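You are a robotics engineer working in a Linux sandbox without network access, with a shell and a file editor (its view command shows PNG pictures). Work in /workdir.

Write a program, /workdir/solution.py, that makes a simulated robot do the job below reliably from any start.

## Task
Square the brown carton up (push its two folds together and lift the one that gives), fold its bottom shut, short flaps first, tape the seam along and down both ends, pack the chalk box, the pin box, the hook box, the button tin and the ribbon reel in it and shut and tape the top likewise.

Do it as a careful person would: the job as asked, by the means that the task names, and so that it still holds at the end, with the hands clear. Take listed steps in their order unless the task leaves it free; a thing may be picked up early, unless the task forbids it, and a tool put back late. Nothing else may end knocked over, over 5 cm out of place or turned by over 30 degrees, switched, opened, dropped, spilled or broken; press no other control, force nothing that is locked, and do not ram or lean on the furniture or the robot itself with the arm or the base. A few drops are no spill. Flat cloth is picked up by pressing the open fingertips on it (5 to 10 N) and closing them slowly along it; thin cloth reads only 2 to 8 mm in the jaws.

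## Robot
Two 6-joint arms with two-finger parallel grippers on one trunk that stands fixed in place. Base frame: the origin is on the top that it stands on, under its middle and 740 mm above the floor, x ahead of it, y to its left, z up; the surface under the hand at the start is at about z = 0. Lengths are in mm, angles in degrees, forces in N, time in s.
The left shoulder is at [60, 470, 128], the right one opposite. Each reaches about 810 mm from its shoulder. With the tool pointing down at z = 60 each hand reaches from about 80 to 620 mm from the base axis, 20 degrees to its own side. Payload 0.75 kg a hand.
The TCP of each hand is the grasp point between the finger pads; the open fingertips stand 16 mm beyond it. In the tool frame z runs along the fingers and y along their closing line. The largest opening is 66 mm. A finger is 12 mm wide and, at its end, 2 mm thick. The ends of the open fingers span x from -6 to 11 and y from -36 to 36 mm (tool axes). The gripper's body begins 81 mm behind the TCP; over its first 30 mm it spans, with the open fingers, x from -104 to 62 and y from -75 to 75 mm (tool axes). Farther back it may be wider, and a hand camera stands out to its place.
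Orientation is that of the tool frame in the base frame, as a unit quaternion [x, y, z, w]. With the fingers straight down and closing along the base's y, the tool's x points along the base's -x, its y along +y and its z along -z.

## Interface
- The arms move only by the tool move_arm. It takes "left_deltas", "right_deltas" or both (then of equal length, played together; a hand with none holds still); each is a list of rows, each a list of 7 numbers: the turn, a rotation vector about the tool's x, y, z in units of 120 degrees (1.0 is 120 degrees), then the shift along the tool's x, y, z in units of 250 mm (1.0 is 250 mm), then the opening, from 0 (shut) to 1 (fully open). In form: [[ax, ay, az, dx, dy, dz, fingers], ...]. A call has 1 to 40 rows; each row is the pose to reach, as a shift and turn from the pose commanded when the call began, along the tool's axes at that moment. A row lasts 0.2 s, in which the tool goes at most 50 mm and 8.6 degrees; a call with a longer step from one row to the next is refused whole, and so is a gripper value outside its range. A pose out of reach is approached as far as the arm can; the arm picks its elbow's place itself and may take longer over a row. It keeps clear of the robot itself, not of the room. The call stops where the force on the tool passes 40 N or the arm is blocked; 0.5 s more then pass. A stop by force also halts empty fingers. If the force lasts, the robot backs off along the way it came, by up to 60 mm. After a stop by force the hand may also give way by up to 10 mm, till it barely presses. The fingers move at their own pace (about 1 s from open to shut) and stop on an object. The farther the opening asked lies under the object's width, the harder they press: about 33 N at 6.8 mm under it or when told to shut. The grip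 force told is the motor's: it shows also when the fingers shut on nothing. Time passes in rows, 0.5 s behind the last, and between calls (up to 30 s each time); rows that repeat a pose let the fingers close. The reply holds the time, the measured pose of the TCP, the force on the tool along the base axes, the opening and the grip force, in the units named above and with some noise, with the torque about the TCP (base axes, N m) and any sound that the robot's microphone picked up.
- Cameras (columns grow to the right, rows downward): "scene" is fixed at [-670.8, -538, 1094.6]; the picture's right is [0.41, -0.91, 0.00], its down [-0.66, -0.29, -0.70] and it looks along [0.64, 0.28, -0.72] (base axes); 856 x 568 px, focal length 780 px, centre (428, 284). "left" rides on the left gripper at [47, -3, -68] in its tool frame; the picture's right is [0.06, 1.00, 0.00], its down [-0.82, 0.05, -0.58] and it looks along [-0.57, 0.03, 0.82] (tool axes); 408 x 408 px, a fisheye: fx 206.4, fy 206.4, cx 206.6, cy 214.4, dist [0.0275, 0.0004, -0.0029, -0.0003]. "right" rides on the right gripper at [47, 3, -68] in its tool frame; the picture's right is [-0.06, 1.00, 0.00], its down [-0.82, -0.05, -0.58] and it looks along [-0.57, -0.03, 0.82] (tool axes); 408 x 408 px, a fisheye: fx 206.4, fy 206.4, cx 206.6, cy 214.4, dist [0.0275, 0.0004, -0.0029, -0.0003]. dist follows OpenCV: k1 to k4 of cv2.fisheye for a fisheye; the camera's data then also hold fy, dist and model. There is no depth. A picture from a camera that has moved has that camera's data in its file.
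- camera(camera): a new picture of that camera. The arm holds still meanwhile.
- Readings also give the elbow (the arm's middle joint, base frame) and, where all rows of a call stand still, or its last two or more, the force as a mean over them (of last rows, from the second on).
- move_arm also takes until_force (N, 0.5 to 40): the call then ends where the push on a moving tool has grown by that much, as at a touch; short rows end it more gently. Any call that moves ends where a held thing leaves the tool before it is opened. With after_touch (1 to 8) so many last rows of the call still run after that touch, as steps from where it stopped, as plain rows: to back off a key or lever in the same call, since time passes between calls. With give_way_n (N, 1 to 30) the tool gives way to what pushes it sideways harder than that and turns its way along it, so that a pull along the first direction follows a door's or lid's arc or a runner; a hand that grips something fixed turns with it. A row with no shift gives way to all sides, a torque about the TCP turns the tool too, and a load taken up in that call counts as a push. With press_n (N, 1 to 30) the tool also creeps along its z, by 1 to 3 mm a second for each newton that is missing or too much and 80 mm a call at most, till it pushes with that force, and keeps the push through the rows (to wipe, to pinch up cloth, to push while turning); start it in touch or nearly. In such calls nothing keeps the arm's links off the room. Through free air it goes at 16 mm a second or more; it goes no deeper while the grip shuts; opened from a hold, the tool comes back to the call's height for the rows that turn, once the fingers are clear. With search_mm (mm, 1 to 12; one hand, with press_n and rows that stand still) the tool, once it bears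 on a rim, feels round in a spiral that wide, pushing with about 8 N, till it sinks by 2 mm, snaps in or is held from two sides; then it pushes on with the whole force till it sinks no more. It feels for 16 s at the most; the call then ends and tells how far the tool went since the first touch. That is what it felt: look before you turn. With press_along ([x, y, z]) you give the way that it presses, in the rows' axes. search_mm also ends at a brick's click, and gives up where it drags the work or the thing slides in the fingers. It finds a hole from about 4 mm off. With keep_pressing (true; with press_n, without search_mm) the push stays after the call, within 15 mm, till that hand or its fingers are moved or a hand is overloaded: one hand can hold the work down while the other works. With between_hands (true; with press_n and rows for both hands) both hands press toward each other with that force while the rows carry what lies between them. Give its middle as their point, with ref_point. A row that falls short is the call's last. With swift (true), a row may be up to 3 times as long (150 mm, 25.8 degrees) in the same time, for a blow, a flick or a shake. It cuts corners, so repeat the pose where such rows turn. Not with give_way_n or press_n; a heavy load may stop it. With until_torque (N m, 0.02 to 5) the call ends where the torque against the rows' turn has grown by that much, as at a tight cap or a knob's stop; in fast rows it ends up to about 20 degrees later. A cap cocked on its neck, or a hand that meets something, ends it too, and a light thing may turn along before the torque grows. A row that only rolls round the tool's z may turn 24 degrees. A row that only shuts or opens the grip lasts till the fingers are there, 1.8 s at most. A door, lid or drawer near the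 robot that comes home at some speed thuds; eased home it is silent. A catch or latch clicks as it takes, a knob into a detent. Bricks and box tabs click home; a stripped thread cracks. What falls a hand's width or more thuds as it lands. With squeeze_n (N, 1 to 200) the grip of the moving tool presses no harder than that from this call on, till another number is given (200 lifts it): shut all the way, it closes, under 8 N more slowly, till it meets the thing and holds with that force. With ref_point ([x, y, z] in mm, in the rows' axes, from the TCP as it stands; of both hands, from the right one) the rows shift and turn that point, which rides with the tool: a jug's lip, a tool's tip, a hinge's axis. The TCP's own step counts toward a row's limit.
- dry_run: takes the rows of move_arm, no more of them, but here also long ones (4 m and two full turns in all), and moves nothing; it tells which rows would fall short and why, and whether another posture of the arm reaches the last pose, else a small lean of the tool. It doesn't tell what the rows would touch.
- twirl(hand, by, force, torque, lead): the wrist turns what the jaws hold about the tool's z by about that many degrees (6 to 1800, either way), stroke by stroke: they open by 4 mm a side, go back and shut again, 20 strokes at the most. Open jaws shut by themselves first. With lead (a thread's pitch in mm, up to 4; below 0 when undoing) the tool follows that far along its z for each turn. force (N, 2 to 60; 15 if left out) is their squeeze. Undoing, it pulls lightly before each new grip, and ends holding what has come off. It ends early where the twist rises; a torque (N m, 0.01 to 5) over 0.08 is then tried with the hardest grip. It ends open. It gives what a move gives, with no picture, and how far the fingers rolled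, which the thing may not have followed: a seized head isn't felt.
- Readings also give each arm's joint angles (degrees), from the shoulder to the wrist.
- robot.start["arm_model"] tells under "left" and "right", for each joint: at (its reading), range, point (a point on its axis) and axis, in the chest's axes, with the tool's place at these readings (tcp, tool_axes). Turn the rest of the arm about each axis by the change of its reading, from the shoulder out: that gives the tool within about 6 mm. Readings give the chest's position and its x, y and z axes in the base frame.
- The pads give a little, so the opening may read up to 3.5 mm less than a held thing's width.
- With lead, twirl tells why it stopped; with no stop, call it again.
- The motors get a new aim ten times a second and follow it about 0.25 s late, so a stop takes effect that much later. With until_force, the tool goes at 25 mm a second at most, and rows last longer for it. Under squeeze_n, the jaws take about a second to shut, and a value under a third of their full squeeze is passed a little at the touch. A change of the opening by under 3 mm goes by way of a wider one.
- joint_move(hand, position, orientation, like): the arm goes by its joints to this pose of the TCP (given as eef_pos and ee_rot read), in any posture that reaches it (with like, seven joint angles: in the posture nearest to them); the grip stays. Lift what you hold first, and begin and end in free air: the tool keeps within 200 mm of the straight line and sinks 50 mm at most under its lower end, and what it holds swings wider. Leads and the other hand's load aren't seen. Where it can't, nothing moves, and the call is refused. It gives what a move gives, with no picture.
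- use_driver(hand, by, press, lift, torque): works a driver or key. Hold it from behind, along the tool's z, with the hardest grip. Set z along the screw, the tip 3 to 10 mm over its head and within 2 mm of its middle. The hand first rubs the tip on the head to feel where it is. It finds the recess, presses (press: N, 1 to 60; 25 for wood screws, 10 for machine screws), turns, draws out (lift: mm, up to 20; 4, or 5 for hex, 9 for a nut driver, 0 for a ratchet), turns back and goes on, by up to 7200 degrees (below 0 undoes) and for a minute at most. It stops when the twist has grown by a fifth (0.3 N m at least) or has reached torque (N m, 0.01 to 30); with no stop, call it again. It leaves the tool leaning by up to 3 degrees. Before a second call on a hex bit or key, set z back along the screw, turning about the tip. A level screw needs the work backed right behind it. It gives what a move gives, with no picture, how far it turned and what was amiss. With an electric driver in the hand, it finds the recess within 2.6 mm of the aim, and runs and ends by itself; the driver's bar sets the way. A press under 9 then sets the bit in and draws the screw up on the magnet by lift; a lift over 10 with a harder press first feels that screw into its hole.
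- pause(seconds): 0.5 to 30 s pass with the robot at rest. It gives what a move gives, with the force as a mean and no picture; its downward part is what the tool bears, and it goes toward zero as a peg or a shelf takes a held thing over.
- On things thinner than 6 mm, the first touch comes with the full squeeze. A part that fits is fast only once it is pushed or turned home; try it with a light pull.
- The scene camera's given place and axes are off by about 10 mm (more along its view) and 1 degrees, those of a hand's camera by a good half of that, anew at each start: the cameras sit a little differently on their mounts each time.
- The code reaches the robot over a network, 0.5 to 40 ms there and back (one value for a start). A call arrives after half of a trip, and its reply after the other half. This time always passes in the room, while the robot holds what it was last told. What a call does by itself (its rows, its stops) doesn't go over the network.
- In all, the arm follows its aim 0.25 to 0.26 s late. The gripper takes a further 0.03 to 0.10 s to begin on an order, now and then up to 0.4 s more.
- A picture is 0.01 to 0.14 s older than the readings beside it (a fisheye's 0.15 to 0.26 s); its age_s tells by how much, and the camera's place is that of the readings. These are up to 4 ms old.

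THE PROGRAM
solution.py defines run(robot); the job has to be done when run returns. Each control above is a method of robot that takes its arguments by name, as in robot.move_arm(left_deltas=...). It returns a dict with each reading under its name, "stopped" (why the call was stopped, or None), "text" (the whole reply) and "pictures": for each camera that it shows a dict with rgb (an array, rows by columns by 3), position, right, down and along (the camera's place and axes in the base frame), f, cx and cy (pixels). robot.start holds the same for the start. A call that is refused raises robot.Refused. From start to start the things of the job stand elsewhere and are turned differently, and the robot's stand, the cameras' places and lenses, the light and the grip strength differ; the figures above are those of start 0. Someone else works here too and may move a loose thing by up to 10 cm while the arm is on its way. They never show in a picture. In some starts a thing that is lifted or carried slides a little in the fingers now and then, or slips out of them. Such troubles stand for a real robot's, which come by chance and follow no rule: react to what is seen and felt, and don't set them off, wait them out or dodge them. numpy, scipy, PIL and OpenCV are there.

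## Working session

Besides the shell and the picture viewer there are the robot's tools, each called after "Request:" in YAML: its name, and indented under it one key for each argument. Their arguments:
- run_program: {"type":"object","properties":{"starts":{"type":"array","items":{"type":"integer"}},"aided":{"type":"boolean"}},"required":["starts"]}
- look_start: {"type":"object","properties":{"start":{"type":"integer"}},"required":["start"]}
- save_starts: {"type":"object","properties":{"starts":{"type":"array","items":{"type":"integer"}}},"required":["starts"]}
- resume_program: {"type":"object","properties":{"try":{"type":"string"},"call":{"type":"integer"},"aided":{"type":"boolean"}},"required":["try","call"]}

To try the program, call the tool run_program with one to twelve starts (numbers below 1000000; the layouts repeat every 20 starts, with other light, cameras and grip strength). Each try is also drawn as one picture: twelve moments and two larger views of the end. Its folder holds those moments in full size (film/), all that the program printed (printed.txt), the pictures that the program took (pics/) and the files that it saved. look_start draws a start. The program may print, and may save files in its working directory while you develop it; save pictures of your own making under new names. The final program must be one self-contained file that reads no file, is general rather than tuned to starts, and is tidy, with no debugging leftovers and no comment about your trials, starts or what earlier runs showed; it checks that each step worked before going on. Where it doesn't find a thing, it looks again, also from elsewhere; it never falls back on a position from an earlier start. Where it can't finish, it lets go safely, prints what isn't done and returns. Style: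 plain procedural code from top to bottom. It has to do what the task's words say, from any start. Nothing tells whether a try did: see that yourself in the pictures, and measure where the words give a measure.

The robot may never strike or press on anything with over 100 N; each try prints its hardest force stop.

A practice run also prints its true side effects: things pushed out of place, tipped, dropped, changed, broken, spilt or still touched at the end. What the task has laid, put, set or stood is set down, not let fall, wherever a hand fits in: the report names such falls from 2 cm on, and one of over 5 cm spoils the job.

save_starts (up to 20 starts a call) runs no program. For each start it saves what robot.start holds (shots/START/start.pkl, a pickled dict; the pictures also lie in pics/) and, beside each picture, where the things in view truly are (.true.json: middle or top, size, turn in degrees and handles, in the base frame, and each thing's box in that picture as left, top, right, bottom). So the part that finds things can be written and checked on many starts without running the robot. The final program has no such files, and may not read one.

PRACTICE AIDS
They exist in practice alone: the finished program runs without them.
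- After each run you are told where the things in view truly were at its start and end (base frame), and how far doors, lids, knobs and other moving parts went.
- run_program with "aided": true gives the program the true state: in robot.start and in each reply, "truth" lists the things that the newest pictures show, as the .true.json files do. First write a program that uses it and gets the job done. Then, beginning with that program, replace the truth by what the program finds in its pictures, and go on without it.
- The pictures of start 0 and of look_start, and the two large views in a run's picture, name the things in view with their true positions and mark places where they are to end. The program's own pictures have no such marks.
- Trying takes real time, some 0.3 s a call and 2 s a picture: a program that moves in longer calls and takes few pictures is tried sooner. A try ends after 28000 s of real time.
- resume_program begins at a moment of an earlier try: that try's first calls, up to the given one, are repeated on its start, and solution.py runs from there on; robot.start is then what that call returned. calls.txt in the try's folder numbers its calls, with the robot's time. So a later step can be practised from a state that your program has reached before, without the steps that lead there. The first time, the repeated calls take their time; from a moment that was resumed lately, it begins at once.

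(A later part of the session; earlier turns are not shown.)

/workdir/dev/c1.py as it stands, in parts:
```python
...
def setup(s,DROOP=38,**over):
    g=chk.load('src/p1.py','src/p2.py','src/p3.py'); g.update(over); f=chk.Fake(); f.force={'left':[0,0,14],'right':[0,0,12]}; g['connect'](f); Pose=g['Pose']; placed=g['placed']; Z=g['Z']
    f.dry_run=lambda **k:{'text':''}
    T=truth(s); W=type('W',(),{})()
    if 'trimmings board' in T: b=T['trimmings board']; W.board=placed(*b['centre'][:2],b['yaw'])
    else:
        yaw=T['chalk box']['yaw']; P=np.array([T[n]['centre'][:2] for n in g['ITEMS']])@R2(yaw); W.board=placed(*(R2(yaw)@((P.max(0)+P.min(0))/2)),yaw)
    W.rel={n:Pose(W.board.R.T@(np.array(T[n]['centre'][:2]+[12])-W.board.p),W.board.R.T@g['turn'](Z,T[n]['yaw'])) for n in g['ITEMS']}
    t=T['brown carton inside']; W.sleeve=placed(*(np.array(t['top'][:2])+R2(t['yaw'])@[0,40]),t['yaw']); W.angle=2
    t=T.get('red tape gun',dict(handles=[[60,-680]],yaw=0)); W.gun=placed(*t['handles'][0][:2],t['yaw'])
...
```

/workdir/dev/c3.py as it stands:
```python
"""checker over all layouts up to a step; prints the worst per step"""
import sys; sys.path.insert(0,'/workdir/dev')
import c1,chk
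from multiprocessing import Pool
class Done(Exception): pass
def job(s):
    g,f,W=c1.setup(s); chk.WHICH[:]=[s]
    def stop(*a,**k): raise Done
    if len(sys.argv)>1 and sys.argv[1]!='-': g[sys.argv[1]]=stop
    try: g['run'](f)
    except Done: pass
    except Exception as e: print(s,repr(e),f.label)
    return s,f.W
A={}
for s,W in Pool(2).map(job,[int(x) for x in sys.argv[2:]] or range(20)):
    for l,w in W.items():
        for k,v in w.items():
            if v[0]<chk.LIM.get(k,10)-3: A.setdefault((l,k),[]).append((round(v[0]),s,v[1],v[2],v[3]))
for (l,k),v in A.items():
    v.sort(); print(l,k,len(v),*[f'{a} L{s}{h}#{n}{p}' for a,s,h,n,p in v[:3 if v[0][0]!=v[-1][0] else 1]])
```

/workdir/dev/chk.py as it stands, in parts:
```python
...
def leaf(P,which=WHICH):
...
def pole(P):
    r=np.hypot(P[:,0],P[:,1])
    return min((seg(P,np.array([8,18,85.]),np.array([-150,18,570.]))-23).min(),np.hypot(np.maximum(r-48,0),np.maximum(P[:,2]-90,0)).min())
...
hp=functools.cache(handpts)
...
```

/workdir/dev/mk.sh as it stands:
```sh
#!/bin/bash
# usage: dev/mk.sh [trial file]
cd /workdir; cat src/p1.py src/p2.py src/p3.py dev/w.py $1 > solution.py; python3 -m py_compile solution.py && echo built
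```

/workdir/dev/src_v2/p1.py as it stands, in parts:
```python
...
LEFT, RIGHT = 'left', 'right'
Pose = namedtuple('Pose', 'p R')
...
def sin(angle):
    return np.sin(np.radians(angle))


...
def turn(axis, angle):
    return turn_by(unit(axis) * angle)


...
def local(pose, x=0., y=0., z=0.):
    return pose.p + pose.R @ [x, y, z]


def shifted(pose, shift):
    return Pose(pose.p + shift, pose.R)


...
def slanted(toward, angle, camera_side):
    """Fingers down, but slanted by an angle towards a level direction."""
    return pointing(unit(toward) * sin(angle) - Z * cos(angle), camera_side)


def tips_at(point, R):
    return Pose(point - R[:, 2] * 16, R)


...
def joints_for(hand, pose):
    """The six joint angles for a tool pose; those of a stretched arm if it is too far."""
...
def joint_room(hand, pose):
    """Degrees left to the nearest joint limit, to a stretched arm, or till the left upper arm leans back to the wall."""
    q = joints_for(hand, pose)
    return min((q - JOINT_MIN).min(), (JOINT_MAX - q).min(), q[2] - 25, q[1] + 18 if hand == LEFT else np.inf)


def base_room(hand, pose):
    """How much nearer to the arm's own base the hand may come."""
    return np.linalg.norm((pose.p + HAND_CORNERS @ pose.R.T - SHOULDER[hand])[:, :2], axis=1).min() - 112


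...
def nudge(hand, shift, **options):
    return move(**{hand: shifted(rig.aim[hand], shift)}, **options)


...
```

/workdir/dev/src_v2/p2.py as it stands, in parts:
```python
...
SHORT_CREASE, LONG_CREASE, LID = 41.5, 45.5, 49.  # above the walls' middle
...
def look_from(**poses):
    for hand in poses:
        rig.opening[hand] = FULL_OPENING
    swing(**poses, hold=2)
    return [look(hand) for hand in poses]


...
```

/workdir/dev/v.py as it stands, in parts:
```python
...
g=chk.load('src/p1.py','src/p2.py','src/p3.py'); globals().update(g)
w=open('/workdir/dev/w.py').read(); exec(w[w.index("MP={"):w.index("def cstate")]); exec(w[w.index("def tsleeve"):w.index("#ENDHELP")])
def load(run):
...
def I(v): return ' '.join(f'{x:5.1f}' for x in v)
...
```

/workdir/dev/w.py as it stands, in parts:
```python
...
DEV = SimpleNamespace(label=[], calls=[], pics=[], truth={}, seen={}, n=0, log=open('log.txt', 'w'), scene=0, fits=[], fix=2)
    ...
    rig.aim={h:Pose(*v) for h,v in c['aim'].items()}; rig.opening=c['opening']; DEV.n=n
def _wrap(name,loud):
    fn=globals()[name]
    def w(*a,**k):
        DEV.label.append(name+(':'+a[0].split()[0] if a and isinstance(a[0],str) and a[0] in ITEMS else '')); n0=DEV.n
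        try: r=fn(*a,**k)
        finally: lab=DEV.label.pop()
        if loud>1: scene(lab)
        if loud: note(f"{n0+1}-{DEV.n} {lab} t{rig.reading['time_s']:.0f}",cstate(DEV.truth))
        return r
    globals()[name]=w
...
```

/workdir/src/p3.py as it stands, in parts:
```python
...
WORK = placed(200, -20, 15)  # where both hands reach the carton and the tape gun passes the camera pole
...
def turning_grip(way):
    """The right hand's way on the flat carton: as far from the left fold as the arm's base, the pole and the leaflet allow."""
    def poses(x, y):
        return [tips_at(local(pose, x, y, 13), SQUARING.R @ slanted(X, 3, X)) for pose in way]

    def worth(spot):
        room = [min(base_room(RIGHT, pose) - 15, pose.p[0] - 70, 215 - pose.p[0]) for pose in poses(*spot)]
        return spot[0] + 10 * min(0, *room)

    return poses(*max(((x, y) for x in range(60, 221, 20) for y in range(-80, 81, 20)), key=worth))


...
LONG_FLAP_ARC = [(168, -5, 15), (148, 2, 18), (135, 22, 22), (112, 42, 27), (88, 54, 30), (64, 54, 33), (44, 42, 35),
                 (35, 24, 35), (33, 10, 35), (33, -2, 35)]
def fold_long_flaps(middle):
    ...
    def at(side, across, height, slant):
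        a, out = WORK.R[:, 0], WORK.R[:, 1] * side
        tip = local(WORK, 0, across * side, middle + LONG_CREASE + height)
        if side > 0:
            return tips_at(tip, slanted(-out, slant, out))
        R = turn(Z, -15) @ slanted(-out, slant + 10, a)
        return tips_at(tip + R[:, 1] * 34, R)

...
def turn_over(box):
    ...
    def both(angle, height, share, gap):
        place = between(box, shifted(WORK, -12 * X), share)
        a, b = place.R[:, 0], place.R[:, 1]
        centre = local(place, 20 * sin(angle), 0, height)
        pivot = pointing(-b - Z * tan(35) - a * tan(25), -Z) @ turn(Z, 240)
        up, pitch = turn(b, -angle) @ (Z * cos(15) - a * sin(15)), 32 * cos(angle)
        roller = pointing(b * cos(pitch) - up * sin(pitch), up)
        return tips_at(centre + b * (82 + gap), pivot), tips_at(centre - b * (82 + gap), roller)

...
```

```bash
cd /workdir && python3 - <<'E'
s=open('src/p3.py').read()
def rep(a,b):
    global s
    assert s.count(a)==1,(s.count(a),a); s=s.replace(a,b)
rep("((x, y) for x in range(60, 221, 20) for y in range(-80, 81, 20))","((x, y) for x in range(60, 221, 20) for y in range(-80, 81, 20) if x > 130 or abs(y) > 50)")
rep("turn(Z, -15) @ slanted(-out, slant + 10, a)","turn(Z, 15) @ slanted(-out, slant + 10, a)")
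rep("centre = local(place, 20 * sin(angle), 0, height)","centre = local(place, 0, -22 * sin(angle), height)")
open('src/p3.py','w').write(s)
E
export OMP_NUM_THREADS=1; (python3 dev/c1.py 7 | cut -c1-250 | grep '#') & (python3 dev/c3.py open_sleeve | cut -c1-200 > /tmp/c3.txt); wait; cat /tmp/c3.txt
```

```text
calibrate q6 8 l#5[340, 235, 318]
drag wall 14 l#33[159, 259, 98]
see_sleeve q6 9 r#89[139, -112, 379]
stand_on_top q6 4 r#96[-66, -173, 220]
see_carton q7 7 r#171[258, -206, 260]
fold_long_flaps q7 -5 r#155[244, -148, 206]; JUMP -359 r#155[232, -103, 202]
hold_long_flaps q7 1 r#170[239, -131, 197]
tape_seam q6 9 r#180[51, -656, 299]; hh 10 l#187[116, -40, 193]
turn_over wall 5 l#221[161, 101, 199]; leaf 11 r#218[222, -128, 190]
see_carton^ wall 8 l#222[159, 96, 210]
place:button tin reach 11 l#290[189, 0, 86]
fold_long_flaps^ q7 -4 r#398[264, -222, 204]; leaf 10 r#400[262, -215, 89]; JUMP -358 r#399[264, -220, 175]
hold_long_flaps^ pole 18 l#415[116, -40, 95]
tape_seam^ q6 9 r#426[51, -656, 299]; pole 9 r#439[-15, -78, 182]; leaf 0 r#431[352, 21, 235]; hh 10 l#433[116, -40, 120]
see_goods reach 1 9 L0l#14[247, 29, 294]
drag pole 1 13 L5l#56[90, -113, 22]
```

```bash
cd /workdir && export OMP_NUM_THREADS=1; python3 - <<'E'
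import sys; sys.path.insert(0,'dev')
from v import *
import chk
a,b=WORK.R[:,0],WORK.R[:,1]
for middle in (121,48):
  for cam,t in ((1,-15),(1,-25),(1,-35),(-1,0),(-1,15),(-1,30),(-1,-15)):
    o=[];lf=99
    for across,height,slant in [(175,110,15)]+LONG_FLAP_ARC:
        tip=local(WORK,0,-across,middle+LONG_CREASE+height); R=turn(Z,t)@slanted(b,slant+10,a*cam); P=tips_at(tip+R[:,1]*34*cam,R)
        q=joints_for(RIGHT,P); o.append(f'{q[5]:.0f}/{base_room(RIGHT,P):.0f}'); lf=min(lf,chk.leaf(P.p+chk.hp(66)@P.R.T))
    print(middle,cam,t,*o,'leaf',round(lf),I(q))
E
```

```text
121 1 -15 -140/95 -147/100 -146/108 -147/112 -147/122 -145/135 -145/150 -147/163 -150/170 -153/171 -156/171 leaf 65  58.4  -7.9 125.8  47.2  30.3 -156.5
121 1 -25 -127/83 -132/86 -130/94 -130/98 -129/109 -126/124 -124/141 -124/156 -126/163 -128/164 -132/164 leaf 76  64.2 -10.1 128.1  32.2  21.1 -131.8
121 1 -35 -112/73 -114/77 -111/87 -110/92 -106/105 -101/122 -96/140 -91/156 -89/164 -88/165 -88/165 leaf 87  70.7 -10.9 128.9  -1.8  17.0 -87.8
121 -1 0 22/130 14/134 14/140 14/144 13/152 15/163 14/176 12/188 9/193 7/195 4/195 leaf 13  51.9  -2.3 119.5  52.5  45.5   4.3
121 -1 15 7/139 -2/143 -1/154 -1/161 -1/175 1/191 1/208 -1/223 -3/229 -5/230 -7/230 leaf 0  48.2   4.8 110.7  51.0  59.7  -6.9
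121 -1 30 -6/156 -15/159 -14/170 -13/177 -12/190 -10/205 -9/221 -10/235 -12/242 -13/243 -15/243 leaf -5  47.0  12.6  99.9  47.7  72.9 -15.0
121 -1 -15 40/99 33/102 34/108 33/112 33/122 35/135 35/150 33/163 30/170 27/171 24/171 leaf 35  58.4  -7.9 125.8  47.2  30.3  23.5
48 1 -15 -145/95 -156/100 -156/108 -158/112 -159/122 -159/135 -162/150 -169/163 -175/170 179/171 172/171 leaf 40  58.4   1.2 132.4  75.3  22.5 172.4
48 1 -25 -131/83 -140/86 -139/94 -140/98 -140/109 -138/124 -140/141 -147/156 -156/163 -168/164 179/164 leaf 51  64.2  -0.8 134.9  80.0  11.2 178.9
48 1 -35 -114/73 -120/77 -117/87 -116/92 -112/105 -106/122 -100/140 -93/156 -87/164 -81/165 -54/165 leaf 62  70.7  -1.5 135.7 -35.6   0.9 -53.8
48 -1 0 16/130 5/134 5/140 3/144 2/152 3/163 0/176 -4/188 -7/193 -11/195 -15/195 leaf -12  51.9   6.0 125.8  66.7  38.0 -14.6
48 -1 15 1/139 -9/143 -9/154 -10/161 -11/175 -10/191 -11/208 -13/223 -15/229 -18/230 -20/230 leaf -25  48.2  12.2 116.7  58.5  51.9 -20.2
48 -1 30 -12/156 -21/159 -21/170 -21/177 -20/190 -19/205 -19/221 -20/235 -22/242 -23/243 -25/243 leaf -30  47.0  19.1 105.8  51.3  64.8 -25.1
48 -1 -15 35/99 24/102 24/108 22/112 21/122 21/135 18/150 11/163 5/170 -1/171 -8/171 leaf 10  58.4   1.2 132.4  75.3  22.5  -7.6
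```

```bash
cd /workdir && python3 - <<'E'
s=open('src/p3.py').read()
def rep(a,b):
    global s
    assert s.count(a)==1,(s.count(a),a); s=s.replace(a,b)
rep('''        R = turn(Z, 15) @ slanted(-out, slant + 10, a)
        return tips_at(tip + R[:, 1] * 34, R)''','''        R = turn(Z, -15) @ slanted(-out, slant + 10, -a)
        return tips_at(tip - R[:, 1] * 34, R)''')
open('src/p3.py','w').write(s)
E
export OMP_NUM_THREADS=1; (python3 dev/c1.py 15 54| cut -c1-250 | grep '#' > /tmp/c3.txt) & python3 dev/c1.py 7 | cut -c1-250 | grep '#'; wait; echo; cat /tmp/c3.txt
```

```text
calibrate q6 8 l#5[340, 235, 318]
drag wall 14 l#33[159, 259, 98]
see_sleeve q6 9 r#89[139, -112, 379]
stand_on_top q6 4 r#96[-66, -173, 220]
tape_seam q6 9 r#180[51, -656, 299]; hh 10 l#187[116, -40, 193]
turn_over wall 5 l#221[161, 101, 199]; leaf 11 r#218[222, -128, 190]
see_carton^ wall 8 l#222[159, 96, 210]
place:button tin reach 11 l#290[189, 0, 86]
fold_long_flaps^ leaf 10 r#400[243, -220, 89]
hold_long_flaps^ pole 18 l#415[116, -40, 95]
tape_seam^ q6 9 r#426[51, -656, 299]; pole 9 r#439[-15, -78, 182]; leaf 0 r#431[352, 21, 235]; hh 10 l#433[116, -40, 120]

calibrate q6 8 l#5[340, 235, 318]
see_sleeve q6 9 r#91[139, -112, 379]
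stand_on_top q6 4 r#98[-66, -173, 220]
tape_seam reach 3 r#186[304, 8, 365]; q6 9 r#182[96, -683, 299]; hh 10 l#188[116, -40, 193]
turn_over wall 5 l#221[161, 101, 199]; leaf 11 r#218[222, -128, 190]
see_carton^ wall 8 l#222[159, 96, 210]
place:button tin reach 11 l#290[189, 0, 86]
fold_long_flaps^ leaf 10 r#399[243, -220, 89]
hold_long_flaps^ pole 18 l#415[116, -40, 95]
tape_seam^ q6 9 r#426[96, -683, 299]; pole 9 r#439[-15, -78, 182]; leaf 11 r#431[352, 21, 235]; hh 10 l#433[116, -40, 120]
```

```bash
cd /workdir && python3 - <<'E'
w=open('dev/w.py').read()
w=w.replace("scene=0","scene=1")
w=w.replace("def _wrap(name,loud):",'''_shut_and_tape=shut_and_tape
def shut_and_tape(middle,*a):
    box=_shut_and_tape(middle,*a); DEV.label.append('ends')
    for side,dist,cam in ((1,215,40),(-1,175,140)):
        c=box.R@turn(Z,cam)[:,0]; P=Pose(local(box,dist*side,50,middle+115),slanted(-c,10,c))
        if joint_room(LEFT,P)>0: look_from(left=shifted(P,Z*70)); look_from(left=P); nudge(LEFT,Z*70)
    DEV.label.pop(); return box
def _wrap(name,loud):''')
open('dev/w.py','w').write(w)
E
export OMP_NUM_THREADS=1; python3 - <<'E'
import sys; sys.path.insert(0,'dev')
from v import *
import chk
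for middle in (121,48):
  for side,dist,cam in ((1,215,40),(-1,175,140)):
    c=WORK.R@turn(Z,cam)[:,0]; P=Pose(local(WORK,dist*side,50,middle+115),slanted(-c,10,c)); H=P.p+chk.hp(66)@P.R.T
    print(I(P.p),I(joints_for(LEFT,P)),joint_room(LEFT,P),chk.pole(H),chk.leaf(H))
E
```

```text
394.7  83.9 236.0  45.2  33.9  38.8  10.2 105.3 -76.9 13.762707800174503 351.3687675963494 99
 18.0 -17.0 236.0  98.8  25.7  52.7  -9.7  98.7  72.1 27.329767711260004 -12.375335148759998 99
394.7  83.9 163.0  45.2  30.4  58.9   9.8  88.9 -79.8 33.925435461651205 327.382794173731 74.41272267322063
 18.0 -17.0 163.0  98.8  24.4  68.8  -9.7  84.1  74.6 41.93938013208384 -19.79725405593995 99
```

```bash
cd /workdir && sed -i 's/for side,dist,cam in ((1,215,40),(-1,175,140)):/for side,dist,cam in ((1,215,40),):/' dev/w.py && dev/mk.sh
```

```text
built
```

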